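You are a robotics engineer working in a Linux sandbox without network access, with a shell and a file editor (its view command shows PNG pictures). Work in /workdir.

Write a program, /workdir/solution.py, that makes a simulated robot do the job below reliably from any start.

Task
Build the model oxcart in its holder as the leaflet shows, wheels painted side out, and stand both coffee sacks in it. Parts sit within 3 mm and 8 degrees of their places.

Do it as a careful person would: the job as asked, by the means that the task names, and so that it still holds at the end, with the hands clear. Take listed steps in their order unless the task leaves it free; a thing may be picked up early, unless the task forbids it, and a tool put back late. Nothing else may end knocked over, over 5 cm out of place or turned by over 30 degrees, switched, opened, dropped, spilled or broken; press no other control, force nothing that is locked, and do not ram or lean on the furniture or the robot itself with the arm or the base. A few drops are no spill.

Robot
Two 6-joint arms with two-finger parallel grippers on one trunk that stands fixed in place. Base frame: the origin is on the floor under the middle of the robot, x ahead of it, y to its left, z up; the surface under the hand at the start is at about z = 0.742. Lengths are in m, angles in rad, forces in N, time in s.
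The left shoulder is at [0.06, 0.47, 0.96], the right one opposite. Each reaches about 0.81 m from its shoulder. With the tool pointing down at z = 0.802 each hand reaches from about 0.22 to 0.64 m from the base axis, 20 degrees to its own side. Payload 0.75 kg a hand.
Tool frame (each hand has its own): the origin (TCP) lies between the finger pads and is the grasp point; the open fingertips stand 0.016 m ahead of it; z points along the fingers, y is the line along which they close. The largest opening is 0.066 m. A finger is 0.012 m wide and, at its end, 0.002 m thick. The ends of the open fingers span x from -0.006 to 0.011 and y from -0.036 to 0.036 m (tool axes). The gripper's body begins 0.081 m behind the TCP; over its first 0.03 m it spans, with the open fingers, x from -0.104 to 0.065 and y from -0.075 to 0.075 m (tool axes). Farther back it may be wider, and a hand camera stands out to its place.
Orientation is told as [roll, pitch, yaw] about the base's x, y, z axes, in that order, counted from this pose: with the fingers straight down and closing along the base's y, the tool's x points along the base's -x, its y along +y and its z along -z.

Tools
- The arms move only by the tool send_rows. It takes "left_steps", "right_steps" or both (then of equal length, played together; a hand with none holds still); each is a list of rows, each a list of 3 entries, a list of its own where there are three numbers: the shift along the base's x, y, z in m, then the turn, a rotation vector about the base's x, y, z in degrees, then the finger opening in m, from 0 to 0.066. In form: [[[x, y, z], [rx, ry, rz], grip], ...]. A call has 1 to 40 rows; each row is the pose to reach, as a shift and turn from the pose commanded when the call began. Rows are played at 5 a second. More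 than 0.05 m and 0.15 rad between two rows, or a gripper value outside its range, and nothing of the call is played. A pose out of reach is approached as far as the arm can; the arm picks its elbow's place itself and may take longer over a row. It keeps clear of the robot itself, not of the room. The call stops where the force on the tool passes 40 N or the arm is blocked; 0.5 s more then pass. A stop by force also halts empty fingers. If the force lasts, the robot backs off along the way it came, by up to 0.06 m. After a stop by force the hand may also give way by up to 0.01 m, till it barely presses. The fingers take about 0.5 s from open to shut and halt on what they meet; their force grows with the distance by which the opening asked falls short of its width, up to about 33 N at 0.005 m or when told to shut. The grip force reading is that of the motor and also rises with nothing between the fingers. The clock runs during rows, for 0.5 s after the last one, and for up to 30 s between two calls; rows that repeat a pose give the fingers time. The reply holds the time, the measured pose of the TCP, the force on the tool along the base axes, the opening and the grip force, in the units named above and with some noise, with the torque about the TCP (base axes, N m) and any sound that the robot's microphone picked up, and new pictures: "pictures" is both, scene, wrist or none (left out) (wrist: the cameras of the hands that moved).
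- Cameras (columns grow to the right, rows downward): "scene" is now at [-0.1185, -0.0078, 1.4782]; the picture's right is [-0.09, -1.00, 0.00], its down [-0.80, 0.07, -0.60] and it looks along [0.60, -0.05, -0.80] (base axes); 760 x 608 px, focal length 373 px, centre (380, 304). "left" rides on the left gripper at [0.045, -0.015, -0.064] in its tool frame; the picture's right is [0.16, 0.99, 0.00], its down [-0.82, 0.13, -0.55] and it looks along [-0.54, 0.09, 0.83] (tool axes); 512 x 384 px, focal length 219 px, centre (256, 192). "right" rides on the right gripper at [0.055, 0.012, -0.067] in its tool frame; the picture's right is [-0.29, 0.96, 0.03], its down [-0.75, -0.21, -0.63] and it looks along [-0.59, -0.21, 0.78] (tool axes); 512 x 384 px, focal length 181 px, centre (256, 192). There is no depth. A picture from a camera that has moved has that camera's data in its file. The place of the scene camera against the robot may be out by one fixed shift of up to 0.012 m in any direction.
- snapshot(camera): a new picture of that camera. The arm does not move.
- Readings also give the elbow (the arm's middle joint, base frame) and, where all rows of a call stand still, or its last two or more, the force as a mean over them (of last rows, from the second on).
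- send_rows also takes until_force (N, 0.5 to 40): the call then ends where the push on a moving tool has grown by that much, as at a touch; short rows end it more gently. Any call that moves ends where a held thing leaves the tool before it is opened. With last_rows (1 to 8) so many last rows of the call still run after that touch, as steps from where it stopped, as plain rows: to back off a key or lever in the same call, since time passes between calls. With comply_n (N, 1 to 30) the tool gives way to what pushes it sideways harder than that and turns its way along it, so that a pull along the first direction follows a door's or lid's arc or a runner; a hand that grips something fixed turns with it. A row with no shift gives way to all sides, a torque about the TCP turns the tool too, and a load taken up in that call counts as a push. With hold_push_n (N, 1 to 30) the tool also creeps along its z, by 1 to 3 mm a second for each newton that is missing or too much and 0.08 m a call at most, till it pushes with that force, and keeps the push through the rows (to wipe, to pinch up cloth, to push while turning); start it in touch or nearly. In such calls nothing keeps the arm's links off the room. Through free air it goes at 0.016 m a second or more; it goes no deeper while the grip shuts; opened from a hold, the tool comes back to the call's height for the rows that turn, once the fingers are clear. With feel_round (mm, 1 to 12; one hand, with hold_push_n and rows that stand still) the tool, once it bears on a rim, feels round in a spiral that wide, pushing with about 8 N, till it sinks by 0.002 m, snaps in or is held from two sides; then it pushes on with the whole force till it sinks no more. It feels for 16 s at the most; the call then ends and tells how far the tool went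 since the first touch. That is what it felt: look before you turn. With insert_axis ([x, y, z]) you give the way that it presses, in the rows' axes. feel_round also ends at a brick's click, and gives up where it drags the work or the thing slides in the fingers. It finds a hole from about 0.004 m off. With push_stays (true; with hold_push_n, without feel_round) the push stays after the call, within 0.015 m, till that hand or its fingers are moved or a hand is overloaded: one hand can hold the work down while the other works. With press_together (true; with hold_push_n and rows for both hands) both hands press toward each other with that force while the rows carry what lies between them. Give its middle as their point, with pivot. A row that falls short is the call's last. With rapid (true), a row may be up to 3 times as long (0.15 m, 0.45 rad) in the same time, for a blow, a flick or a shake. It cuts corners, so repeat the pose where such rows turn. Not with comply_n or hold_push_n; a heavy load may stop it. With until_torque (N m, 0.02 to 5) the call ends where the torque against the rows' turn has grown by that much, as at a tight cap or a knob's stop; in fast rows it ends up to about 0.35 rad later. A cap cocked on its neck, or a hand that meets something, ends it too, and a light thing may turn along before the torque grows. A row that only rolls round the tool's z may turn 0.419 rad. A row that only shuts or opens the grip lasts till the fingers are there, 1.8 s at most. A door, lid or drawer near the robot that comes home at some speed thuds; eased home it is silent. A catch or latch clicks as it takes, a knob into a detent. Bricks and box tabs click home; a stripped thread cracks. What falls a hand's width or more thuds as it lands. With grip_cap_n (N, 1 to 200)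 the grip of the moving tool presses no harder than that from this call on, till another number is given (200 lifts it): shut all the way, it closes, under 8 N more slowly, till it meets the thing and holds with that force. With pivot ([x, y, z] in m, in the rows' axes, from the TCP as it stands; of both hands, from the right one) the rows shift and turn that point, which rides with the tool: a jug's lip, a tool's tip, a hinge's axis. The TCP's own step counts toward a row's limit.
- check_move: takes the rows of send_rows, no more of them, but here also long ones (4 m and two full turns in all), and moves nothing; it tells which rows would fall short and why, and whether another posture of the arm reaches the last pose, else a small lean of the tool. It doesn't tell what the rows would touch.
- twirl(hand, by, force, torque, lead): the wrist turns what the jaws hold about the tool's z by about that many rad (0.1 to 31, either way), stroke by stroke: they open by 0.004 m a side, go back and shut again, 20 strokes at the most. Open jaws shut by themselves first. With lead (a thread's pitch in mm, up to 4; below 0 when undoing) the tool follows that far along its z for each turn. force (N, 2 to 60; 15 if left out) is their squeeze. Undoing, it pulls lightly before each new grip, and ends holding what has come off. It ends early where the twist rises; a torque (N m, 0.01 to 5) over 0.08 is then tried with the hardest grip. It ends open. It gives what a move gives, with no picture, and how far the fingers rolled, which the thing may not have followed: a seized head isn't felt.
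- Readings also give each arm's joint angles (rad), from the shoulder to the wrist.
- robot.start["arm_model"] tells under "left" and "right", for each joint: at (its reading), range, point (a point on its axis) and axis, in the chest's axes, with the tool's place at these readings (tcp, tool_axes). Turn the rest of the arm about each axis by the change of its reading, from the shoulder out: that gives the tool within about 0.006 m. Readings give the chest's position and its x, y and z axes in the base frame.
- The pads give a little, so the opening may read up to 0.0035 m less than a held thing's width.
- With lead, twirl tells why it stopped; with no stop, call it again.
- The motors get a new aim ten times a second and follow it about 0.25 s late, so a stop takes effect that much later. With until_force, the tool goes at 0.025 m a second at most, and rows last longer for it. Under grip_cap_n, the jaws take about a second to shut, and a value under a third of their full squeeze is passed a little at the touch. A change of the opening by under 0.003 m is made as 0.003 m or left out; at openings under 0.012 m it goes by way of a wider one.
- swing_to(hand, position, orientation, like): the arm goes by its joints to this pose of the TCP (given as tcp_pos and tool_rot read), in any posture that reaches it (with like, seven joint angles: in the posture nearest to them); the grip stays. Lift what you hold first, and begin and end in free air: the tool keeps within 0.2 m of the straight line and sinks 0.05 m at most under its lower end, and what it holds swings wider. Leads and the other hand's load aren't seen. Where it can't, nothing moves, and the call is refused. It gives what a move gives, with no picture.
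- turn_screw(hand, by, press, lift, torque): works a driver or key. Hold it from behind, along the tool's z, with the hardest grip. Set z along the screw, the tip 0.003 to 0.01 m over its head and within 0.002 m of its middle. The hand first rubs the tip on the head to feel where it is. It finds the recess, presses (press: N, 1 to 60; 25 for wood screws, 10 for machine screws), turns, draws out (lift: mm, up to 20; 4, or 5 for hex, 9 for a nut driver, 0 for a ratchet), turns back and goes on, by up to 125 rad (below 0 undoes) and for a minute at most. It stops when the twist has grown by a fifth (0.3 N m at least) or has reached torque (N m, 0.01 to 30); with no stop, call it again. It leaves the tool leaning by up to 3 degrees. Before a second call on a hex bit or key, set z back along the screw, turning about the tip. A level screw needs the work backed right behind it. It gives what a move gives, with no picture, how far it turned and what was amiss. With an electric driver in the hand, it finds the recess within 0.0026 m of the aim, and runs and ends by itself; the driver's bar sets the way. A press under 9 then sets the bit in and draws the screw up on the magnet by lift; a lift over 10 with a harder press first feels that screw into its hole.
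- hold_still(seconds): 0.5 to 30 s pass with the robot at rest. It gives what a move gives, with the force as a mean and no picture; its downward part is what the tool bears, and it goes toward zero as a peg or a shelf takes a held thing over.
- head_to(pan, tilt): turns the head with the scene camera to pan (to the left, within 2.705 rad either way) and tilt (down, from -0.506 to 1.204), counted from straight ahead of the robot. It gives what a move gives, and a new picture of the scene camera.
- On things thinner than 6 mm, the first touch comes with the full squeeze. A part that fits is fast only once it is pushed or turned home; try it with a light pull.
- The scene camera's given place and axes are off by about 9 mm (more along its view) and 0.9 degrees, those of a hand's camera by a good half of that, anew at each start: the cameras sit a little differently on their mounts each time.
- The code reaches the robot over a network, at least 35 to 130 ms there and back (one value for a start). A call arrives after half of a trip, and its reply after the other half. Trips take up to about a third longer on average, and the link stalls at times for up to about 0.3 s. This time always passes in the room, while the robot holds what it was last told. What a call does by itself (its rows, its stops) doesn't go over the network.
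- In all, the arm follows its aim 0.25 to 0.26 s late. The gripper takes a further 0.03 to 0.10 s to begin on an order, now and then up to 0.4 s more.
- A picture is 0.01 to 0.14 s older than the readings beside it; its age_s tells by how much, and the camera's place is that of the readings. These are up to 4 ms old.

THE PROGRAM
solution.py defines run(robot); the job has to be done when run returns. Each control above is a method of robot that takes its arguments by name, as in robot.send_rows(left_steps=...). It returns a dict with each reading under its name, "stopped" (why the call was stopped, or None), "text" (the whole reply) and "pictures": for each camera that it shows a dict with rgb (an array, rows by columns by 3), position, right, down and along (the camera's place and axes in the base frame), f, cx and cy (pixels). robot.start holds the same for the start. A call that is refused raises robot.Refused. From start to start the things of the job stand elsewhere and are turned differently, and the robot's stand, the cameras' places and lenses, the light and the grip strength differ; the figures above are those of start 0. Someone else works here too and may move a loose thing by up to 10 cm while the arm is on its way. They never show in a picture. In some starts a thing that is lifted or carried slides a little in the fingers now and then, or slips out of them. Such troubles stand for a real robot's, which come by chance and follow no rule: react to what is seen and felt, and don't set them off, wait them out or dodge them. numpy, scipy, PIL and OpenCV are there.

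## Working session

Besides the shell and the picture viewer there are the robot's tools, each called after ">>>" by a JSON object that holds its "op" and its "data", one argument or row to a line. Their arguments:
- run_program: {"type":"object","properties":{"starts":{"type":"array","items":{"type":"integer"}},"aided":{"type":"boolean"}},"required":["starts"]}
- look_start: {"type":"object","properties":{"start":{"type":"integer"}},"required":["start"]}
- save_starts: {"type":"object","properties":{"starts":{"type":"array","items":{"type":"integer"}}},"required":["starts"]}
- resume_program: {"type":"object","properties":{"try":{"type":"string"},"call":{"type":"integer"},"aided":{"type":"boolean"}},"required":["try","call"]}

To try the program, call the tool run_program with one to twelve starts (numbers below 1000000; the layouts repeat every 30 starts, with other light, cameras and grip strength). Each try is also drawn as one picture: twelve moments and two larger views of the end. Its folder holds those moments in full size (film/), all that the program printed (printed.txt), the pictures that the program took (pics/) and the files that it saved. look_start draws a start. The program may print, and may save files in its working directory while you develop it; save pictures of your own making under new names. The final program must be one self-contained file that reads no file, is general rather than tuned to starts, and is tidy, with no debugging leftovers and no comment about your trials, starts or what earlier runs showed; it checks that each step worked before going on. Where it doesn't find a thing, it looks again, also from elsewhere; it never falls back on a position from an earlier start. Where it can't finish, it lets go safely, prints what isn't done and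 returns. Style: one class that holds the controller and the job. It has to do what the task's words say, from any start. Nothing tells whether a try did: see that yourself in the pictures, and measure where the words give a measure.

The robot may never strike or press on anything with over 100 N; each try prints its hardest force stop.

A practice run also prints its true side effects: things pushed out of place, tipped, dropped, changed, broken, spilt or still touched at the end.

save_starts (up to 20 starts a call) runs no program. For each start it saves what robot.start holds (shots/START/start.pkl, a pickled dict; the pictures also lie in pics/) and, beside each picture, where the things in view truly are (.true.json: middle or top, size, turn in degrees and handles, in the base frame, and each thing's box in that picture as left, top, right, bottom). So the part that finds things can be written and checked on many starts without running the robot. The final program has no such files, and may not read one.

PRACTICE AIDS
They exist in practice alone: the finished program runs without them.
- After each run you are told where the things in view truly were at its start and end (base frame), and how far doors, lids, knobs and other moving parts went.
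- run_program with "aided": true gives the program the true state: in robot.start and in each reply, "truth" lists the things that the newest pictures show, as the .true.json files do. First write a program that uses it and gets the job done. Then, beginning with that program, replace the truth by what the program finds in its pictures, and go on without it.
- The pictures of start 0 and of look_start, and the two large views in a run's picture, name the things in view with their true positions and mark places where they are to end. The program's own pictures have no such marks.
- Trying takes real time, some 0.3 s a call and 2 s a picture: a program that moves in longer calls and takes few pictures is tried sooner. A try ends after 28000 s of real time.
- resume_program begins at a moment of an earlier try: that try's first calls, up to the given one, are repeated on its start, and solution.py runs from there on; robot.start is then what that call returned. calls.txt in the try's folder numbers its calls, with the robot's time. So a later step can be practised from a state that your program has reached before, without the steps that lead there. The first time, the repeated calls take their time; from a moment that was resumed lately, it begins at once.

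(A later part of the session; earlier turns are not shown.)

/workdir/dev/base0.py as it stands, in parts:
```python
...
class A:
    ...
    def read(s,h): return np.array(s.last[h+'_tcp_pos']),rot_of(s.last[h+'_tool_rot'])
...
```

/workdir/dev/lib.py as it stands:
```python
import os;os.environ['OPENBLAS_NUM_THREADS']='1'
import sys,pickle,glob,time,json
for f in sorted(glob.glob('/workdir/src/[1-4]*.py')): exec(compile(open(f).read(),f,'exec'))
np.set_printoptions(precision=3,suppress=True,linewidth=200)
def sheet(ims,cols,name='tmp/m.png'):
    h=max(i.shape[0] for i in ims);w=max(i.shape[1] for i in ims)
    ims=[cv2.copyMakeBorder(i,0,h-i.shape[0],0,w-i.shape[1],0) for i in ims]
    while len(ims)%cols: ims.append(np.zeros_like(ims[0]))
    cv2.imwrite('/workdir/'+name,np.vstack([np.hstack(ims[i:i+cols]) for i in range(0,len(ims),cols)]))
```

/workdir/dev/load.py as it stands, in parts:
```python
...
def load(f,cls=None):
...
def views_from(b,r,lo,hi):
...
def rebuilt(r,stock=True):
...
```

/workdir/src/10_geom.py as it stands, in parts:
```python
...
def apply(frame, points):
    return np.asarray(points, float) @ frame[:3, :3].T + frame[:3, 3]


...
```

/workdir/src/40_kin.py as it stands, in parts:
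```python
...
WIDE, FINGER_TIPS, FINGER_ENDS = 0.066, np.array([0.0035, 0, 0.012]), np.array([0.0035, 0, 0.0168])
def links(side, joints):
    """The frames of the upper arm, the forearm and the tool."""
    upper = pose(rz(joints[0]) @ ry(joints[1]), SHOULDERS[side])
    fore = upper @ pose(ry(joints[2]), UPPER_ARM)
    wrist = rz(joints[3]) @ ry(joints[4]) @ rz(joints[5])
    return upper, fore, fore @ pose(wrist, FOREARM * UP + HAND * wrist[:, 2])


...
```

View /workdir/tmp/m.png

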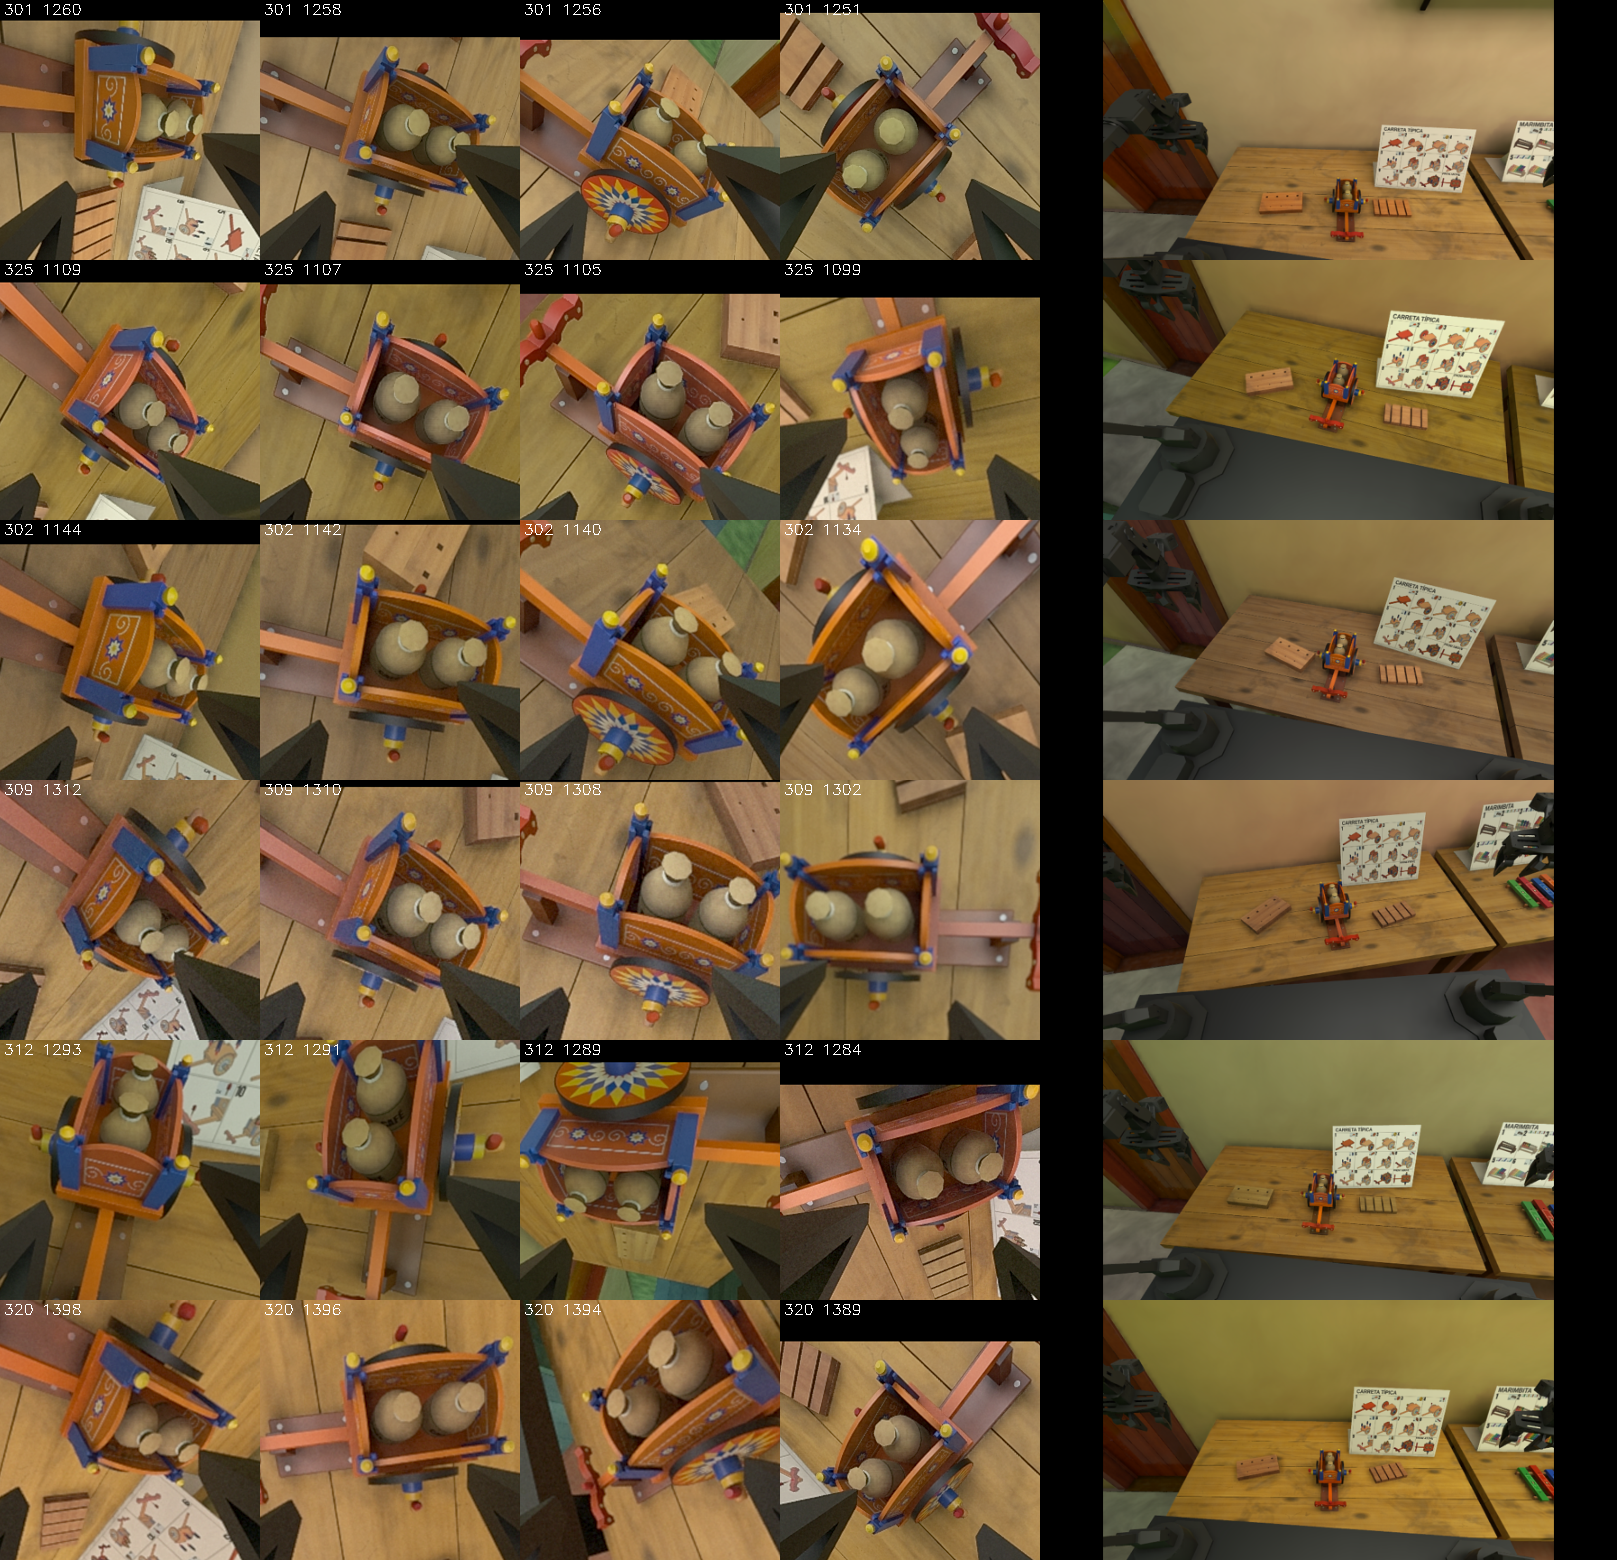

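```bash
cd /workdir && python dev/near.py 048_320 287 3 804 40 1290 1340 330 2 && cp tmp/m.png tmp/m1.png && python dev/near.py 047_323 618 35 747 90 50 400 330 3 && python -c "
import cv2,numpy as np
a=cv2.imread('tmp/m1.png')[:240];b=cv2.imread('tmp/m.png');cv2.imwrite('tmp/m.png',np.vstack([a,b]))"; cat dev/load.py
```

```text
19 537 537
67 445 445
# offline: a builder restored from a survey
exec(open('/workdir/dev/lib.py').read())
exec(compile(''.join(open(f).read() for f in sorted(glob.glob('/workdir/src/[5-8]*.py'))),'/workdir/tmp/cls.py','exec'))
open('/workdir/tmp/cls.py','w').write(''.join(open(f).read() for f in sorted(glob.glob('/workdir/src/[5-8]*.py'))))
cv2.setNumThreads(1);np.set_printoptions(precision=2,legacy='1.25')
NAMES={'painted wheel':'wheel','axle collar':'collar','grooved post':'post','linchpin':'pin','ox yoke':'yoke','little coffee sack':'sack','post block':'block'}
def surveys():
    out={}
    for f in sorted(glob.glob('/workdir/runs/*/survey.pkl')): out[int(f.split('start')[1].split('/')[0])]=f
    return dict(sorted(out.items()))
def load(f,cls=None):
    if isinstance(f,int): f=surveys()[f]
    d=pickle.load(open(f,'rb'));b=(cls or OxcartBuilder)(Record(start=d['start']))
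    b.cart=b.add_body('cart',np.eye(4));b.adopt(d['tuning']);b.leaflet=b.add_body('leaflet',d['leaflet']);T={}
    for i,v in enumerate(d['views']):
        v.stray={s:np.zeros(6) for s in MOUNT}
        b.register(v)
        for t in getattr(v,'truth',None) or d['start'].get('truth') or []: T[t['name'],tuple(t['centre'])]=t
    b.truth=list(T.values());return b,d['views']
def truth_of(b,kind,frame):
    c=apply(frame,SHAPES[kind].middle*b.mm);ts=[t for t in b.truth if NAMES.get(t['name'],t['name'])==kind]
    if not ts: return np.full(3,999.),0
    t=min(ts,key=lambda t:norm(c-t['centre']));return (c-t['centre'])*1000,wrap(bearing(frame[:,0])-t['yaw']*DEG)/DEG
def draw(b,v,bodies=None,k=2,crop=None):
    im=cv2.resize(v.rgb[...,::-1],None,fx=k,fy=k,interpolation=cv2.INTER_CUBIC)
    for body in bodies or [x for x in b.bodies if x.known]:
        e=visible_edges(v,body.shape,inverse(v.eye)@b.solid(body)[1],b.sight(v,body).screens)
        for p in e.pixel: cv2.circle(im,tuple(np.rint((p+.5)*k-.5).astype(int)),0,(0,255,0),-1)
    return im
def stocked_load(n,cls=None):
    b,views=load(n,cls)
    for k,p in pickle.load(open(f'/workdir/tmp/stock{n}.pkl','rb'))[2:]: setattr(b,k,b.add_body(k,p))
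    b.outline_table()
    if os.path.exists(f'/workdir/tmp/leaf{n}.pkl'): b.leaflet.pose,b.leaflet.size=pickle.load(open(f'/workdir/tmp/leaf{n}.pkl','rb'))
    return b,views
def closeup(b,v,bodies,size=400,half=None,plain=False):
    c=apply(inverse(v.eye),np.mean([apply(b.solid(x)[1],x.shape.middle) for x in bodies],axis=0));p=project(v,c)
    h=(half or bodies[0].shape.radius*1.3)*MM*v.f/c[2];k=size/(2*h);M=np.array([[k,0,-k*(p[0]-h)],[0,k,-k*(p[1]-h)]])
    im=cv2.warpAffine(v.rgb[...,::-1],M,(size,size),flags=cv2.INTER_CUBIC)
    for body in [] if plain else bodies:
        e=visible_edges(v,body.shape,inverse(v.eye)@b.solid(body)[1],b.sight(v,body).screens)
        for q in e.pixel: cv2.circle(im,tuple(np.rint(M@np.r_[q,1]).astype(int)),1,(0,255,0),-1)
    return im
class Un(pickle.Unpickler):
    def persistent_load(s,k): return SHAPES[k]
def records(f):
    with open(f,'rb') as h:
        while True:
            try: yield Un(h).load()
            except EOFError: return
def revive(st,cls=None):
    b=object.__new__(cls or OxcartBuilder);vars(b).update(st)
    vars(b).setdefault("berth",15)
    if not hasattr(b,'latest'): b.latest={s:Record(camera=s,f=200.,centre=np.array([256,192.]),stray={k:np.zeros(6) for k in MOUNT}) for s in SIDES}
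    for v in b.latest.values():
        if not hasattr(v,'rgb'): v.rgb=np.zeros((384,512,3),np.uint8)
    for x in b.bodies:
        vars(x).setdefault('origin',None);vars(x).setdefault('stand',x.stocked);vars(x).setdefault('mishaps',[]);vars(x).setdefault('setbacks',0);vars(x).setdefault('pressed',False)
    for x in b.bodies:
        for k in ('home','entered'):
            g=getattr(x,k)
            if g: setattr(x,k,[t for t in LEAFLET if t.kind==g.kind and np.allclose(t.place,g.place,atol=3)][0])
    return b
def rundir(r): return r if r.startswith('/') or r.startswith('tmp') else '/workdir/runs/'+r.replace('_','_start')
def ckpt(r,call,cls=None):
    return revive([st for n,st in records(rundir(r)+'/ckpt.pkl') if n<=call][-1],cls)
def layout(n,cls=None):
    fs=sorted(f for f in glob.glob('/workdir/runs/*/stock.pkl') if int(f.split('start')[1].split('/')[0])%30==n and f>'/workdir/runs/019' and '019_start16' not in f)
    if fs: return revive(next(records(fs[-1]))[0],cls)
    b=stocked_load(n,cls)[0];del b.latest
    for x in b.bodies: x.stocked={'post':b.block,'side board':b.rack,'end board':b.rack}.get(x.kind)
    return revive(vars(b),cls)
def fatten(b,r,views):
    for v in views:
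        v.rgb=np.ascontiguousarray(cv2.imread(rundir(r)+'/v/%d.png'%v.call));v.cache={};b.register(v)
    return views
def looked(r,call,cls=None):
    for n,st,body,views,doubt,guides in records(rundir(r)+'/looks.pkl'):
        if n>=call: break
    b=revive(st,cls);return b,body,fatten(b,r,views),doubt,guides
def topview(b,k=0.9,extra=()):
    im=np.full((int(700*k),int(1000*k),3),255,np.uint8)
    P=lambda p:np.int32(np.c_[(0.5-p[:,1])*1e3*k,(0.8-p[:,0])*1e3*k])
    for sh,m in sorted(b.scenery(),key=lambda s:s[0] is SHAPES['cart']):
        for pts,paint in sh.solids:
            h=cv2.convexHull(P(apply(m,pts)));c=COLOURS[paint][::-1]
            cv2.polylines(im,[h],True,c,1) if sh.radius>85 else cv2.fillPoly(im,[h],c)
    for sh,m in extra:
        for pts,paint in sh.solids: cv2.polylines(im,[cv2.convexHull(P(apply(m,pts)))],True,(0,200,0),1)
    for s in SHOULDERS.values(): cv2.circle(im,tuple(P(s[None])[0]),int(600*k),(200,200,200),1)
    return im
def show_looks(r,calls,half=None,size=380,cols=4,last=2,refit=True,plain=False):
    ims=[]
    for c in calls:
        b,body,views,doubt,guides=looked(r,c)
        if refit:
            try: b.look(body,views,doubt,guides)
            except Trouble: pass
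        for v in views[-last:]:
            c0=apply(inverse(v.eye),b.middle(body));p=project(v,c0);h=(half or body.shape.radius*1.5)*MM*v.f/max(c0[2],.03);k=size/(2*h);M=np.array([[k,0,-k*(p[0]-h)],[0,k,-k*(p[1]-h)]])
            im=cv2.warpAffine(v.rgb[...,::-1],M,(size,size),flags=cv2.INTER_CUBIC);im=np.uint8(255*(im/255)**.7)
            for x,col in [] if plain else [(body,(0,255,0)),(b.cart,(255,255,0))]+[(g,(255,0,255)) for g in guides]:
                for q in visible_edges(v,x.shape,inverse(v.eye)@b.solid(x)[1],b.sight(v,x).screens).pixel: cv2.circle(im,tuple(np.rint(M@np.r_[q,1]).astype(int)),1,col,-1)
            cv2.putText(im,f'{v.call}{v.camera[0]}',(3,14),0,.5,(255,255,255));ims.append(im)
    ims+=[0*ims[0]]*(-len(ims)%cols);cv2.imwrite('/workdir/tmp/m.png',np.vstack([np.hstack(ims[i:i+cols]) for i in range(0,len(ims),cols)]))
def views_from(b,r,lo,hi):
    import json
    d=rundir(r)+'/';out=[]
    fs=sorted((int(os.path.basename(f).split('_')[0]),f) for f in glob.glob(d+'pics/*.png'))[3:]
    calls=[int(l.split()[0]) for l in open(d+'calls.txt') if 'snapshot' in l]
    for c,(n,f) in zip(calls,fs):
        cam=f.split('_')[-1][:-4]
        if lo<=c<=hi and cam!='scene':
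            j=json.load(open(f[:-3]+'json'));st=b.stated_eye(j)
            read={s:b.parking(a) for s,a in b.arms.items()};read[cam]=joints_for(cam,st@inverse(b.arms[cam].mount),strict=False)
            v=Record(camera=cam,rgb=np.ascontiguousarray(cv2.imread(f)[...,::-1]),f=j['f'],centre=np.float32([j['cx'],j['cy']])-.5,stated=st,cache={},stray={k:np.zeros(6) for k in MOUNT},read=read,gap={s:WIDE for s in SIDES},call=c)
            b.register(v);out.append(v)
    return out
def rebuilt(r,stock=True):
    f=f'/workdir/tmp/rebuilt_{r}.pkl'
    if os.path.exists(f): return revive(next(records(f)))
    b=OxcartBuilder(Record(start=pickle.load(open('/workdir/shots/%s/start.pkl'%r.split('_')[1],'rb'))))
    import json
    fs=sorted((int(os.path.basename(p).split('_')[0]),p) for p in glob.glob(rundir(r)+'/pics/*.png'))[3:]
    for a in b.arms.values(): a.read=b.parking(a)
    vs=views_from(b,r,0,120);j=json.load(open(fs[0][1][:-3]+'json'))
    sc=Record(**{**vars(vs[0]),'camera':'scene','rgb':np.ascontiguousarray(cv2.imread(fs[0][1])[...,::-1]),'f':j['f'],'centre':np.float32([j['cx'],j['cy']])-.5,'stated':b.stated_eye(j),'cache':{}});b.register(sc)
    for k in (0,2): vs[k].gap={s:0.025 for s in SIDES}
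    it=iter([sc]+vs[:4]);rest=vs[4:];n=max(i for i,v in enumerate(rest[:26]) if v.camera=='right' and all(w.camera=='right' for w in rest[[u.camera for u in rest].index('right'):i]))+1
    b.snap=lambda c:next(it);b.set_grip=lambda *a:None;b.tour=lambda:iter(rest[:n])
    views=b.calibrate();print('scale',b.tuning[0],[round(v.score,2) for v in views])
    if stock: b.take_stock(views)
    del b.snap,b.set_grip,b.tour
    class Pk(pickle.Pickler):
        def persistent_id(s,o):
            if isinstance(o,Record):
                for k,v in SHAPES.items():
                    if v is o: return k
    b.latest={v.camera:v for v in views[1:]}
    Pk(open(f,'wb')).dump({k:v for k,v in vars(b).items() if k not in('robot','seen','tried','rated')});return b
```

View /workdir/tmp/m.png

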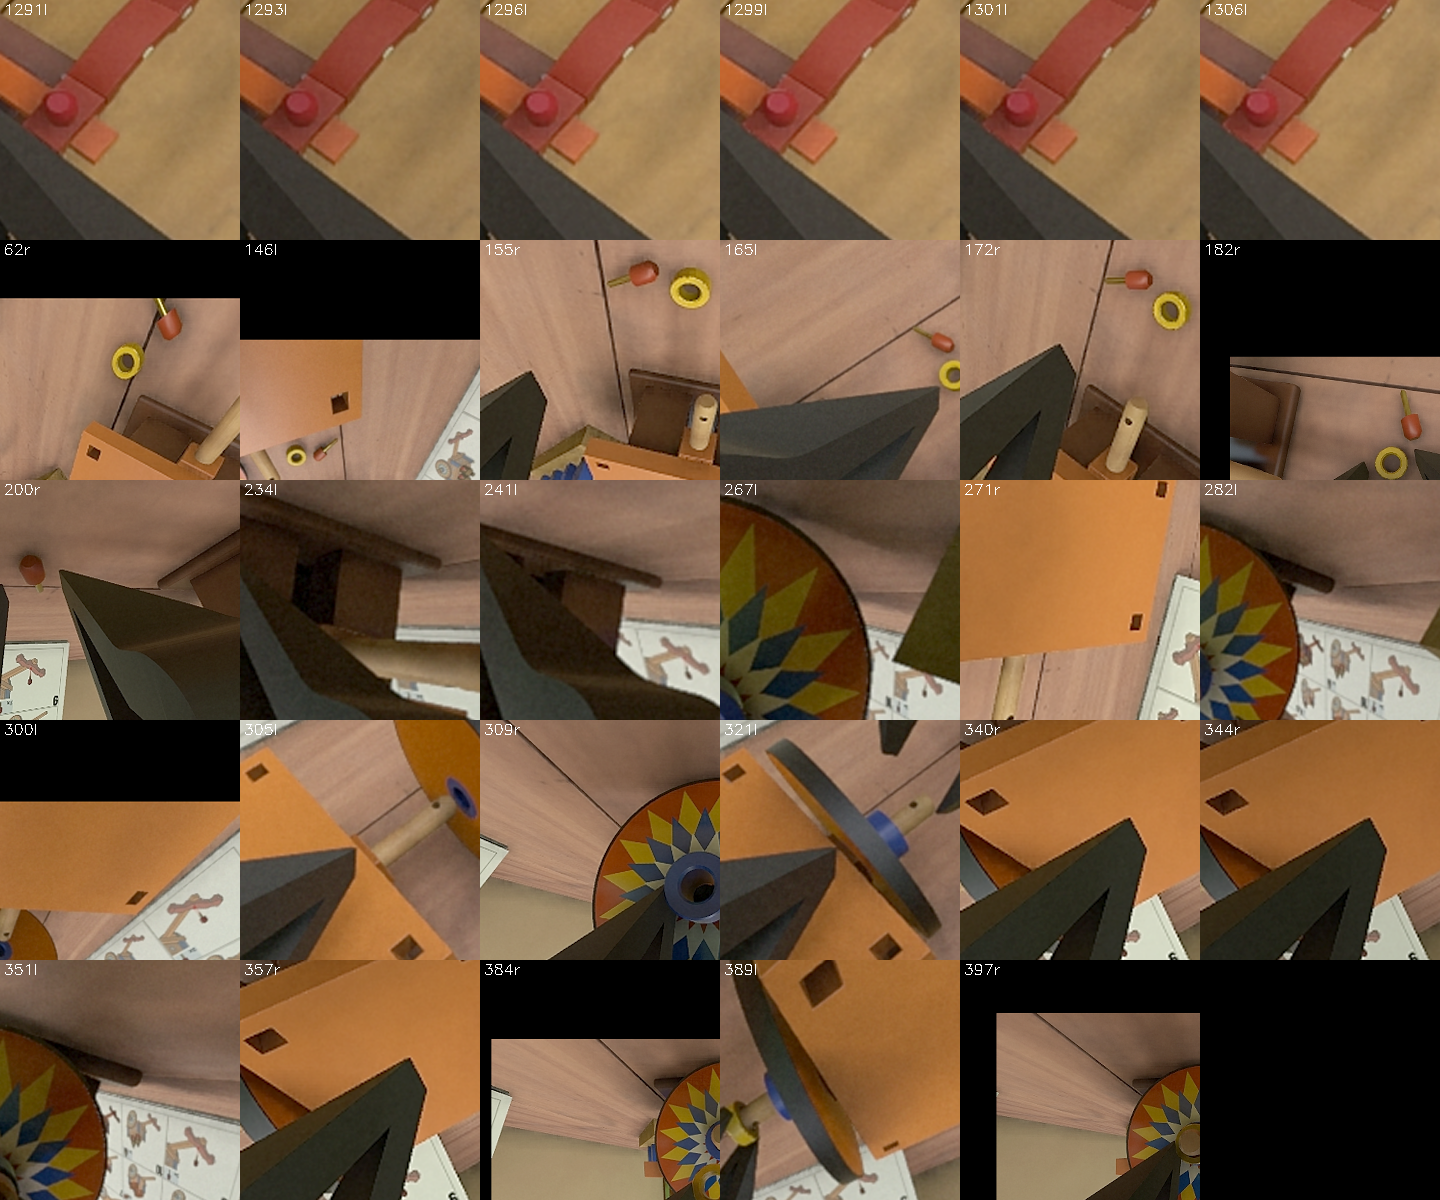

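```bash
cd /workdir && sed -n 1,254p src/70_plan.py
```

```text
    # ------------------------------------------------------------ planning

    def goal_frame(self, target, height=0.0):
        return self.cart.pose @ pose(target.rotation, (target.place + height * target.way) * self.mm)

    def ghosts(self):
        """The room that the parts still to come will take up, the wheels' way on included."""
        return [(SHAPES[target.kind], scaled(self.goal_frame(target, height), self.tuning[SCALE]))
                for target in LEAFLET if not self.part_at(target)
                for height in (range(0, 70, 13) if target.kind == "wheel" else [0])]

    def part_at(self, target):
        return next((body for body in self.bodies if body.home is target), None)

    @staticmethod
    def symmetries(kind):
        return np.array([pose(rz(2 * np.pi * k / SYMMETRY[kind])) for k in range(SYMMETRY[kind])])

    def grips(self, body):
        """The tool's poses on the body; the last one is the present grip if it is held."""
        points, tools, widths, costs = GRIPS[body.kind]
        tools, widths = tools.copy(), widths * self.mm
        tools[:, :3, 3] += points * self.mm
        if body.holder:
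            tools, widths, costs = np.r_[tools, [inverse(body.pose)]], np.r_[widths, body.holder.width], np.r_[costs, 0]
        return Record(tools=tools, widths=widths, costs=costs, slop=1.5 * (np.arange(len(tools)) >= len(points)))

    def options(self, body, grips, frames, costs=0.0, shifts=np.zeros((1, 3)), shift_costs=0.0, care=1.0):
        """Every way in which an arm reaches the body at these poses, each pose moved by each shift."""
        turned = np.array(frames)[:, None] @ self.symmetries(body.kind)
        tools = turned[:, :, None] @ grips.tools
        up, height = tools[..., 2, :3], (tools[..., 2, 3] - self.table) / MM
        palm = height + (up @ SHAPES["palm"].corners.T).min(axis=-1)
        up = np.where([0, 1, 0], -np.abs(up), up)
        tips = height + (up @ SHAPES["finger"].corners.T).min(axis=-1) + up[..., 1] * (grips.widths / MM / 2 + 4)
        floor = min(apply(self.solid(body, frames[0])[1], body.shape.corners)[:, 2].min() - self.table, 0) / MM
        frame, variant, grip = np.nonzero((palm > floor + 4 - grips.slop) & (tips > floor - 3 * grips.slop))
        cost = (costs + np.zeros(len(frames)))[frame] + grips.costs[grip]
        cost += 0.1 * np.maximum(12 - palm[frame, variant, grip], 0)
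        tools = np.repeat(tools[frame, variant, grip][:, None], len(shifts), axis=1)
        tools[..., :3, 3] += shifts
        cost = cost[:, None] + shift_costs + care * np.array([strain(joints_for(side, tools)) for side in SIDES])
        for tool in body.mishaps:
            cost += 1.5 * np.exp(-(((tools - tool) * [2, 2, 2, 30]) ** 2).sum(axis=(-2, -1)))
        side, row, moved = np.nonzero(np.isfinite(cost))
        return Record(side=side, grip=grip[row], frame=frame[row], tool=tools[row, moved], cost=cost[side, row, moved],
                      station=frame[row] * len(shifts) + moved, stations=len(frames) * len(shifts), steps={})

    def free_spots(self, body):
        """Spots of the table on which the body is out of the way, the best first, and a cost for how tight each is."""
        spots = np.array(list(itertools.product(np.arange(0.2, 0.56, 0.025), np.arange(-0.5, 0.51, 0.025), [0])))
        spots = spots[self.overhang(spots) < -body.shape.radius * MM]
        space = np.min([distance_to(shape, apply(np.linalg.inv(matrix), spots + (self.table + height) * UP))
                        for shape, matrix in self.scenery(body) + self.ghosts() for height in (0.005, 0.07)], axis=0)
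        tightness = np.maximum(50 + body.shape.radius - space, 0) + self.rng.uniform(0, 20, len(spots))
        costs = tightness / 25 + np.abs(spots[:, 1])
        order = np.array([index for index in np.argsort(costs) if space[index] > 10 + np.median(body.shape.half)], int)
        cells = (spots[order, :2] + MM) // np.where(np.abs(spots[order, 1:2]) < 0.15, 0.05, 0.1) @ [1, 100]
        order = order[np.sort(np.unique(cells + 0.5 * (np.abs(spots[order, 1]) < 0.15), return_index=True)[1])]
        return spots[order], costs[order] - costs.min(initial=9)

    def rest_options(self, body, grips):
        """The ways to lay the body down on a free spot of the table."""
        lies = [(rz(angle * DEG) @ rotation, 3 * number) for number, (rotation, period) in
                enumerate(LIES[body.kind][:2 if body.kind == "collar" else 1]) for angle in range(0, period, 20)]
        dislike = 8 * (body.kind in ("post", "side board", "end board"))
        return self.options(body, grips, [self.resting(body.shape, rotation, self.table * UP) for rotation, _ in lies],
                            np.array([cost + dislike for _, cost in lies]), *self.free_spots(body))

    def hand_room(self, side, tool, gap, obstacles):
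        """The room in mm round the fingers and round the rest of the arm."""
        joints = joints_for(side, tool)
        if not np.isfinite(joints).all():
            return -99, -99
        solids = arm_solids(side, joints, gap)
        return clearance(solids[:2], obstacles, 4), self.room(solids[2:4], obstacles, 12)

    def way_out(self, side, tool, gap, obstacles, ways, slop, load=None, hindrances=()):
        """The first of the ways (lists of shifts) that is clear for hand and load, and a cost for how tight it is."""
        for shifts in ways:
            cost, joints = 0.0, joints_for(side, np.array([tool, shift(shifts[-1]) @ tool]))
            stops = np.vstack([np.linspace(a, b, 2 + int(norm(b - a) / 0.012))
                               for a, b in zip([0.003 * unit(shifts[0]), *shifts], shifts)])
            for stop in stops if np.abs(joints[1] - joints[0]).max() < 0.8 else ():
                fingers, palm = self.hand_room(side, shift(stop) @ tool, gap, obstacles)
                if fingers < 1 - slop or palm < 4 - slop or (
                        load and clearance([(load[0], shift(stop) @ load[1])], hindrances, 3) < 1):
                    break
                cost = max(cost, 0.7 * max(2.5 - fingers, 0) + 0.2 * (12 - palm))
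            else:
                if np.abs(joints[1] - joints[0]).max() < 0.8:
                    return shifts, cost
        return None, np.inf

    def station(self, body, grips, options, index, obstacles, target=None, taking=False):
        """Works out one option: how the hand comes and goes, both empty and loaded. Sweeping takes a plain grip."""
        side, grip, tool = SIDES[options.side[index]], options.grip[index], options.tool[index]
        action = self.pick if taking else self.lay_down if not target else self.sweep if target.swept else self.fit_in
        step = Record(action=action, arm=self.arms[side], tool=tool, frame=tool @ inverse(grips.tools[grip]),
                      cost=np.inf, width=grips.widths[grip], target=target,
                      drop=target.drops[options.frame[index]] if target and not taking else 0)
        if target and target.swept and grips.costs[grip] > 1:
            return step
        solid, slop = self.solid(body, step.frame), grips.slop[grip]
        back, level = -tool[:3, 2], unit(-tool[:3, 2] * [1, 1, 0])
        ways = [[0.04 * back], [0.04 * UP], [0.04 * unit(back + level)], [0.018 * back, 0.018 * back + 0.04 * UP]]
        for slack, dislike in ((0.007, 0), (0.004, 1)) if taking else ((0.005, 0), (0.003, 0.5)):
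            step.opening = min(step.width + 2 * slack, WIDE)
            fingers, palm = self.hand_room(side, tool, step.opening, obstacles + [solid])
            if fingers > -0.5 - slop and palm > 4 - slop:
                step.empty, cost = self.way_out(side, tool, step.opening, obstacles + [solid],
                                                ways[:3 if taking else 4], slop)
                step.cost = cost + dislike
                if np.isfinite(cost):
                    break
        if np.isfinite(step.cost):
            ways = [[0.035 * UP], *([0.007 * UP, 0.01 * UP + 0.06 * rz(a) @ level] for a in (0, -0.8, 0.8))]
            hindrances = obstacles
            if target:
                way = self.cart.pose[:3, :3] @ target.way
                inside = max((self.goal_frame(target, target.depth) - step.frame)[:3, 3] @ way, 0)
                ways = [[(inside + 0.016) * way], [(inside + 0.003) * way, (inside + 0.005) * way + 0.025 * UP]]
                fitted = [other for other in self.bodies if other.entered]
                hindrances = self.scenery(body, self.cart, *target.swept, *fitted)
            elif body.stocked and taking:
                ways, hindrances = ways[:1], []
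            step.loaded, cost = self.way_out(side, tool, step.width, obstacles, ways, slop, solid, hindrances)
            step.cost += cost / 2
        return step

    def meeting(self, body, grips, giver, given, variant, taken):
        """Works out where and how one hand passes the body to the other."""
        sides = SIDES[giver], SIDES[1 - giver]
        tools = grips.tools[given], self.symmetries(body.kind)[variant] @ grips.tools[taken]
        gaps = np.minimum(grips.widths[[given, taken]] + [0.01, 0.014], WIDE)
        step = Record(action=self.hand_over, arm=self.arms[sides[1]], width=grips.widths[taken], opening=gaps[1],
                      cost=np.inf)
        for backs in ((0, 0), (0, 0.012), (0.012, 0), (0, 0.035), (0.035, 0)):
            drawn = [tool @ shift(-back * Z) for tool, back in zip(tools, backs)]
            first, second = (fingers_at(tool, gap) + [(SHAPES["palm"], scaled(tool))] for tool, gap in zip(drawn, gaps))
            if (clearance(first, second, 7) < 6 - grips.slop[given]
                    or clearance(second, [self.solid(body, np.eye(4))], 3) < 2):
                return step
        frames = np.array([pose(turn(unit(self.rng.normal(size=3)) * self.rng.uniform(0, 1) ** 0.4 * np.pi))
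                           for _ in range(800)] * 8)
        frames[:, :3, 3] = self.rng.uniform([0.26, -0.25, 0.08], [0.5, 0.25, 0.22], (len(frames), 3)) + self.table * UP
        frames = frames[self.overhang(frames[:, :3, 3]) < -0.02]
        joints = [joints_for(side, frames @ tool) for side, tool in zip(sides, tools)]
        over = apply(inverse(self.cart.pose), frames[:, :3, 3])
        cost = sum(strain(joints_for(side, frames @ tool @ shift(-back * Z)))
                   for side, tool in zip(sides, tools) for back in (0, 0.04))
        cost += 8 * (frames[:, 2, 3] - self.table) + 0.7 * ((np.abs(over[:, 1]) < 0.08) & (over[:, 0] > -0.24))
        cost += 25 * np.maximum(self.overhang(frames[:, :3, 3]) + 0.11, 0)
        cost += 0.15 * sum(np.nan_to_num(np.abs(angles[:, 3])) for angles in joints)
        obstacles = self.scenery(body)
        for index in np.argsort(cost)[:40]:
            if np.isfinite(cost[index]):
                movers = [arm_solids(side, angles[index], WIDE)[:4] for side, angles in zip(sides, joints)]
                movers.append([self.solid(body, frames[index])])
                if all(self.room(solids, obstacles, 26) > 25 for solids in movers):
                    step.frame, step.tool = frames[index], frames[index] @ tools[1]
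                    step.cost, step.empty = max(cost[index] - 3, 0) / 2, [-0.04 * step.tool[:3, 2]]
                    break
        return step

    def choices(self, body, target):
        """All that may be done with the body on its way to the target."""
        grips = self.grips(body)
        lay = self.rest_options(body, grips)
        turned = self.symmetries(body.kind)[:, None] @ grips.tools
        facing = dot(grips.tools[:, None, None, :3, 2], turned[..., :3, 2])
        apart = norm((grips.tools[:, None, None] - turned) @ [*FINGER_TIPS, 1])
        passing = np.where((facing < 0.35) & (apart > 0.02), 7 + 2 * np.maximum(facing + 0.4, 0) + grips.costs, np.inf)
        passing[..., grips.slop > 0] = np.inf
        retaking = self.taking_cost(lay) + np.where(grips.slop[lay.grip] > 0, np.inf, 6)
        take = Record(**{**vars(lay), "cost": retaking, "steps": {}})
        fit = self.options(body, grips, [self.goal_frame(target, drop) for drop in target.drops],
                           np.array(target.drops) / 8, care=2.5)
        return Record(grips=grips, lay=lay, take=take, fit=fit, passing=np.array([passing, passing]), meetings={})

    @staticmethod
    def taking_cost(options):
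        """A camera that hangs below the fingers sees little of what they are to take."""
        return options.cost + 1.5 * np.maximum(-options.tool[:, 2, 0], 0)

    @staticmethod
    def prospects(choices):
        """The cost still to come for each hand and grip, and for each place of rest, by the number of new grips."""
        lay, take, fit = choices.lay, choices.take, choices.fit
        holds, rests = [np.full((2, len(choices.grips.tools)), np.inf)], []
        np.minimum.at(holds[0], (fit.side, fit.grip), fit.cost)
        for _ in range(REGRIPS):
            rests.append(np.full(lay.stations, np.inf))
            np.minimum.at(rests[-1], take.station, take.cost + holds[-1][take.side, take.grip])
            hold = np.minimum(holds[-1], (choices.passing + holds[-1][::-1, None, None]).min(axis=(2, 3)))
            np.minimum.at(hold.ravel(), lay.side * hold.shape[1] + lay.grip, lay.cost + rests[-1][lay.station])
            holds.append(hold)
        return holds, rests

    def plan(self, body, target, aside=False):
        """The cheapest clear chain of steps that takes the body to the target, by way of the table if aside."""
        choices = self.choices(body, target)
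        grips, lay, take, fit = choices.grips, choices.lay, choices.take, choices.fit
        first = self.options(body, grips, [self.where(body)])
        first.cost = self.taking_cost(first)
        near, later = self.scenery(body), self.scenery(body) + self.ghosts()

        def choose(options, costs, *details):
            index = costs.argmin() if len(costs) else None
            if index is None or not np.isfinite(costs[index]):
                raise Trouble("no way to bring the " + body.kind)
            if index not in options.steps:
                options.steps[index] = self.station(body, grips, options, index, *details)
                options.cost[index] += options.steps[index].cost
                surprises.append(options.steps[index].cost)
            chain.append(options.steps[index])
            return options.side[index], options.grip[index], options.station[index]

        for tries in range(1500):
            (holds, rests), chain, surprises = self.prospects(choices), [], [0.0]
            if aside:
                holds[-1][:] = np.inf
                np.minimum.at(holds[-1], (lay.side, lay.grip), lay.cost + rests[-1][lay.station])
            if body.holder:
                side, grip = SIDES.index(body.holder.side), len(grips.tools) - 1
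            else:
                side, grip, _ = choose(first, first.cost + holds[-1][first.side, first.grip], near, body.entered, True)
            for left in range(REGRIPS - 1, -2, -1):
                if np.isinf(sum(surprises)):
                    break
                fitting = np.where((fit.side == side) & (fit.grip == grip), fit.cost, np.inf)
                forced = aside and left == REGRIPS - 1
                if left < 0 or not forced and holds[0][side, grip] <= holds[left + 1][side, grip]:
                    choose(fit, fitting, near, target)
                    break
                laying = np.where((lay.side == side) & (lay.grip == grip), lay.cost + rests[left][lay.station], np.inf)
                passing = choices.passing[side, grip] + holds[left][1 - side]
                if forced or laying.min(initial=np.inf) <= passing.min():
                    spot = choose(lay, laying, near)[2]
                    taking = np.where(take.station == spot, take.cost + holds[left][take.side, take.grip], np.inf)
                    side, grip, _ = choose(take, taking, later if aside else near, None, True)
                else:
                    key = (side, grip, *np.unravel_index(passing.argmin(), passing.shape))
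                    if key not in choices.meetings:
                        choices.meetings[key] = self.meeting(body, grips, *key)
                        choices.passing[key] += choices.meetings[key].cost
                        surprises.append(choices.meetings[key].cost)
                    chain.append(choices.meetings[key])
                    side, grip = 1 - side, key[3]
            if sum(surprises) <= 0.3 + 0.02 * tries:
                self.tries = tries  # DEV
                return chain
        raise Trouble("no way to bring the " + body.kind)
```

```bash
cd /workdir && sed -n 60,185p runs/047_start323/calls.txt | cut -c1-110 | awk '{printf "%s | ", $0} NR%3==0{print ""}' | cut -c1-260
```

```text
60 117.9 s snapshot | 61 121.7 s send_rows | 62 121.9 s snapshot | 
63 124.7 s send_rows | 64 124.9 s snapshot | 65 129.2 s send_rows | 
66 129.3 s snapshot | 67 135.4 s send_rows | 68 166.8 s send_rows | 
69 170.8 s send_rows | 70 170.8 s snapshot | 71 172.8 s send_rows | 
72 172.9 s snapshot | 73 174.8 s send_rows | 74 175.7 s send_rows | 
75 175.8 s snapshot | 76 177.3 s send_rows | 77 179.7 s send_rows | 
78 179.8 s snapshot | 79 191.8 s send_rows | 80 194.2 s send_rows | 
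81 194.2 s snapshot | 82 196.1 s send_rows | 83 198.2 s send_rows | 
84 199.0 s send_rows | 85 200.3 s send_rows | 86 202.9 s send_rows | 
87 212.7 s send_rows | 88 214.1 s send_rows | 89 220.3 s send_rows | 
90 220.3 s snapshot | 91 222.3 s send_rows | 92 222.4 s snapshot | 
93 224.3 s send_rows | 94 224.3 s snapshot | 95 225.8 s send_rows | 
96 228.2 s send_rows | 97 228.2 s snapshot | 98 235.7 s send_rows | 
99 235.7 s snapshot | 100 236.9 s send_rows | 101 237.0 s snapshot | 
102 237.0 s snapshot | 103 238.8 s send_rows | 104 238.9 s snapshot | 
105 240.1 s send_rows | 106 240.1 s snapshot | 107 240.2 s snapshot | 
108 241.4 s send_rows | 109 241.5 s snapshot | 110 242.7 s send_rows | 
111 242.7 s snapshot | 112 242.8 s snapshot | 113 249.6 s send_rows | 
114 249.7 s snapshot | 115 251.5 s send_rows | 116 253.4 s send_rows | 
117 254.2 s send_rows | 118 255.4 s send_rows | 119 257.9 s send_rows | 
120 264.4 s send_rows | 121 265.8 s send_rows | 122 265.8 s snapshot | 
123 267.6 s send_rows | 124 267.7 s snapshot | 125 269.5 s send_rows | 
126 269.6 s snapshot | 127 271.0 s send_rows | 128 273.4 s send_rows | 
129 273.4 s snapshot | 130 280.8 s send_rows | 131 280.8 s snapshot | 
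132 282.4 s send_rows | 133 291.0 s send_rows | 134 293.5 s send_rows | 
135 296.1 s send_rows | 136 303.2 s send_rows | 137 303.3 s snapshot | 
138 305.1 s send_rows | 139 307.4 s send_rows | 140 308.2 s send_rows | 
141 309.6 s send_rows | 142 312.1 s send_rows | 143 316.7 s send_rows | 
144 318.1 s send_rows | 145 324.5 s send_rows | 146 324.6 s snapshot | 
147 329.2 s send_rows | 148 329.2 s snapshot | 149 333.5 s send_rows | 
150 333.5 s snapshot | 151 342.3 s send_rows | 152 343.8 s send_rows | 
153 345.2 s send_rows | 154 350.8 s send_rows | 155 350.9 s snapshot | 
156 354.4 s send_rows | 157 354.4 s snapshot | 158 358.4 s send_rows | 
159 358.4 s snapshot | 160 370.4 s send_rows | 161 371.1 s send_rows | 
162 377.5 s send_rows | 163 377.5 s snapshot | 164 382.6 s send_rows | 
165 382.6 s snapshot | 166 384.6 s send_rows | 167 384.7 s snapshot | 
168 393.1 s send_rows | 169 398.5 s send_rows | 170 398.5 s snapshot | 
171 401.2 s send_rows | 172 401.3 s snapshot | 173 406.1 s send_rows | 
174 406.1 s snapshot | 175 410.8 s send_rows | 176 413.2 s send_rows | 
177 413.2 s snapshot | 178 415.3 s send_rows | 179 415.3 s snapshot | 
180 417.2 s send_rows | 181 418.4 s send_rows | 182 418.4 s snapshot | 
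183 419.5 s send_rows | 184 420.5 s send_rows | 185 421.8 s send_rows | 
```

>>> {"op": "save_starts", "data": {
  "starts": [323]
}}

```text
shots/323: start.pkl, pics/000_scene.true.json, pics/000_right.true.json, pics/000_left.true.json
```

```bash
cd /workdir && cat > tmp/a.py <<'E'
exec(open('/workdir/dev/load.py').read())
b=rebuilt('047_323')
for v in views_from(b,'047_323',97,132):
    q=v.read[v.camera];print(v.call,v.camera,q,apply(links(v.camera,q)[2],FINGER_TIPS)*1e3)
E
OPENBLAS_NUM_THREADS=1 timeout 500 python tmp/a.py; cat src/40_kin.py | sed -n 1,50p
```

```text
scale 0.9836463266482454 [0.9, 0.92, 0.93, 0.97, 0.91, 0.9, 0.9, 0.84, 0.9, 0.0, 0.89, 0.86, 0.81, 0.86, 0.97, 0.94, 0.97, 0.93, 0.98, 0.86, 0.0, 0.0, 0.0, 0.0, 0.97, 0.92, 0.98]
97 right [ 0.99  0.62  1.57 -0.27  1.   -1.27] [ 356.76 -115.24  789.39]
99 right [ 0.65  1.16  0.71  1.78  0.44 -1.86] [622.95  66.19 890.08]
101 left [ 0.15 -0.46  1.9   0.01  1.43 -0.02] [ 329.74  511.08 1090.18]
102 right [ 0.65  1.16  0.71  1.78  0.44 -1.86] [623.06  66.27 890.3 ]
104 right [ 0.64  1.2   0.59  1.5   0.48 -1.59] [626.63  68.32 898.51]
106 left [ 0.15 -0.46  1.9   0.01  1.43 -0.02] [ 329.74  511.08 1090.18]
107 right [ 0.64  1.2   0.59  1.5   0.48 -1.59] [626.62  68.33 898.51]
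109 right [ 0.63  1.2   0.58  1.52  0.49 -1.6 ] [626.21  68.8  901.1 ]
111 left [ 0.15 -0.46  1.9   0.01  1.43 -0.02] [ 329.73  511.08 1090.18]
112 right [ 0.63  1.2   0.58  1.52  0.49 -1.6 ] [626.21  68.8  901.1 ]
114 right [ 0.55  0.92  0.98 -0.09  1.48 -0.45] [ 502.36 -224.71  793.02]
122 right [ 0.56  0.88  1.05 -0.12  1.4  -0.42] [ 503.42 -220.56  794.18]
124 right [ 0.56  0.88  1.1  -0.12  1.33 -0.43] [ 501.31 -223.07  776.85]
126 right [ 0.55  0.91  1.13 -0.11  1.28 -0.43] [ 499.47 -227.24  757.75]
129 right [ 0.55  0.85  1.12 -0.11  1.35 -0.45] [ 499.48 -227.37  789.72]
131 right [ 0.65  1.17  0.72  1.9   0.46 -1.99] [623.5   66.32 889.63]

# ---------------------------------------------------------------- the arms

SIDES = ("left", "right")
OTHER = {"left": "right", "right": "left"}
SHOULDERS = {"left": np.array([0.06, 0.47, 0.96]), "right": np.array([0.06, -0.47, 0.96])}
READING_SIGNS = {"left": np.array([-1, 1, 1, -1, 1, -1]), "right": np.ones(6)}
UPPER_ARM, FOREARM, HAND = np.array([0.05955, 0, 0.3]), 0.3, 0.19974
LOWEST, HIGHEST = np.array([-2.0, -1.3, 0.3, -2.7, 0.2, -3.0]), np.array([2.0, 1.2, 2.9, 2.7, 2.15, 3.0])
WIDE, FINGER_TIPS, FINGER_ENDS = 0.066, np.array([0.0035, 0, 0.012]), np.array([0.0035, 0, 0.0168])


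def links(side, joints):
    """The frames of the upper arm, the forearm and the tool."""
    upper = pose(rz(joints[0]) @ ry(joints[1]), SHOULDERS[side])
    fore = upper @ pose(ry(joints[2]), UPPER_ARM)
    wrist = rz(joints[3]) @ ry(joints[4]) @ rz(joints[5])
    return upper, fore, fore @ pose(wrist, FOREARM * UP + HAND * wrist[:, 2])


def joints_for(side, tools, strict=True):
    """Joint angles for any array of tool poses; out of reach they are not numbers if strict, else at their ends."""
    wrist = tools[..., :3, 3] - HAND * tools[..., :3, 2] - SHOULDERS[side]
    upper, crook = norm(UPPER_ARM), np.arctan2(UPPER_ARM[0], UPPER_ARM[2])
    bend = np.arccos(np.clip(((wrist * wrist).sum(axis=-1) - upper ** 2 - FOREARM ** 2) / (2 * upper * FOREARM), -1, 1))
    waist = np.arctan2(wrist[..., 1], wrist[..., 0])
    lift = (np.arctan2(norm(wrist[..., :2]), wrist[..., 2])
            - np.arctan2(FOREARM * np.sin(bend), upper + FOREARM * np.cos(bend)))
    cw, sw, cp, sp = (f(a)[..., None] for a in (waist, lift + bend) for f in (np.cos, np.sin))
    outward, y = cw * tools[..., 0, :3] + sw * tools[..., 1, :3], cw * tools[..., 1, :3] - sw * tools[..., 0, :3]
    x, z = cp * outward - sp * tools[..., 2, :3], sp * outward + cp * tools[..., 2, :3]
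    joints = np.stack([waist, lift - crook, bend + crook, np.arctan2(y[..., 2], x[..., 2]),
                       np.arccos(np.clip(z[..., 2], -1, 1)), np.arctan2(z[..., 1], -z[..., 0])], axis=-1)
    if not strict:
        joints[..., 1] -= np.maximum(LOWEST[2] - joints[..., 2], 0) / 2
        return np.clip(joints, LOWEST - [0, 0, 0, 0, 0.1, 0], HIGHEST)
    return np.where(((joints > LOWEST) & (joints < HIGHEST)).all(axis=-1, keepdims=True), joints, np.nan)


def strain(joints):
    """A cost that grows toward the ends of the joints' ranges, infinite out of reach."""
    room = np.minimum(joints - LOWEST, HIGHEST - joints) / [0.3, 0.15, 0.7, 0.6, 0.35, 0.3]
    return np.nan_to_num((6 * np.maximum(1 - room, 0) ** 3 + 40 * np.maximum(0.25 - room, 0)).sum(axis=-1), nan=np.inf)


def lead(joints):
    """By how much the aims must lead the joints against weight and friction: turning back, turning on."""
    reach = UPPER_ARM @ [np.cos(joints[1]), 0, np.sin(joints[1])] + FOREARM * np.sin(joints[1] + joints[2])
    sag = np.array([0, 2 + 38 * reach, 8.5, 0, 2, 0])
    friction = np.array([2.5, 5 + sag[1] / 3, 6, 1.5, 1.5, 1.5])
```

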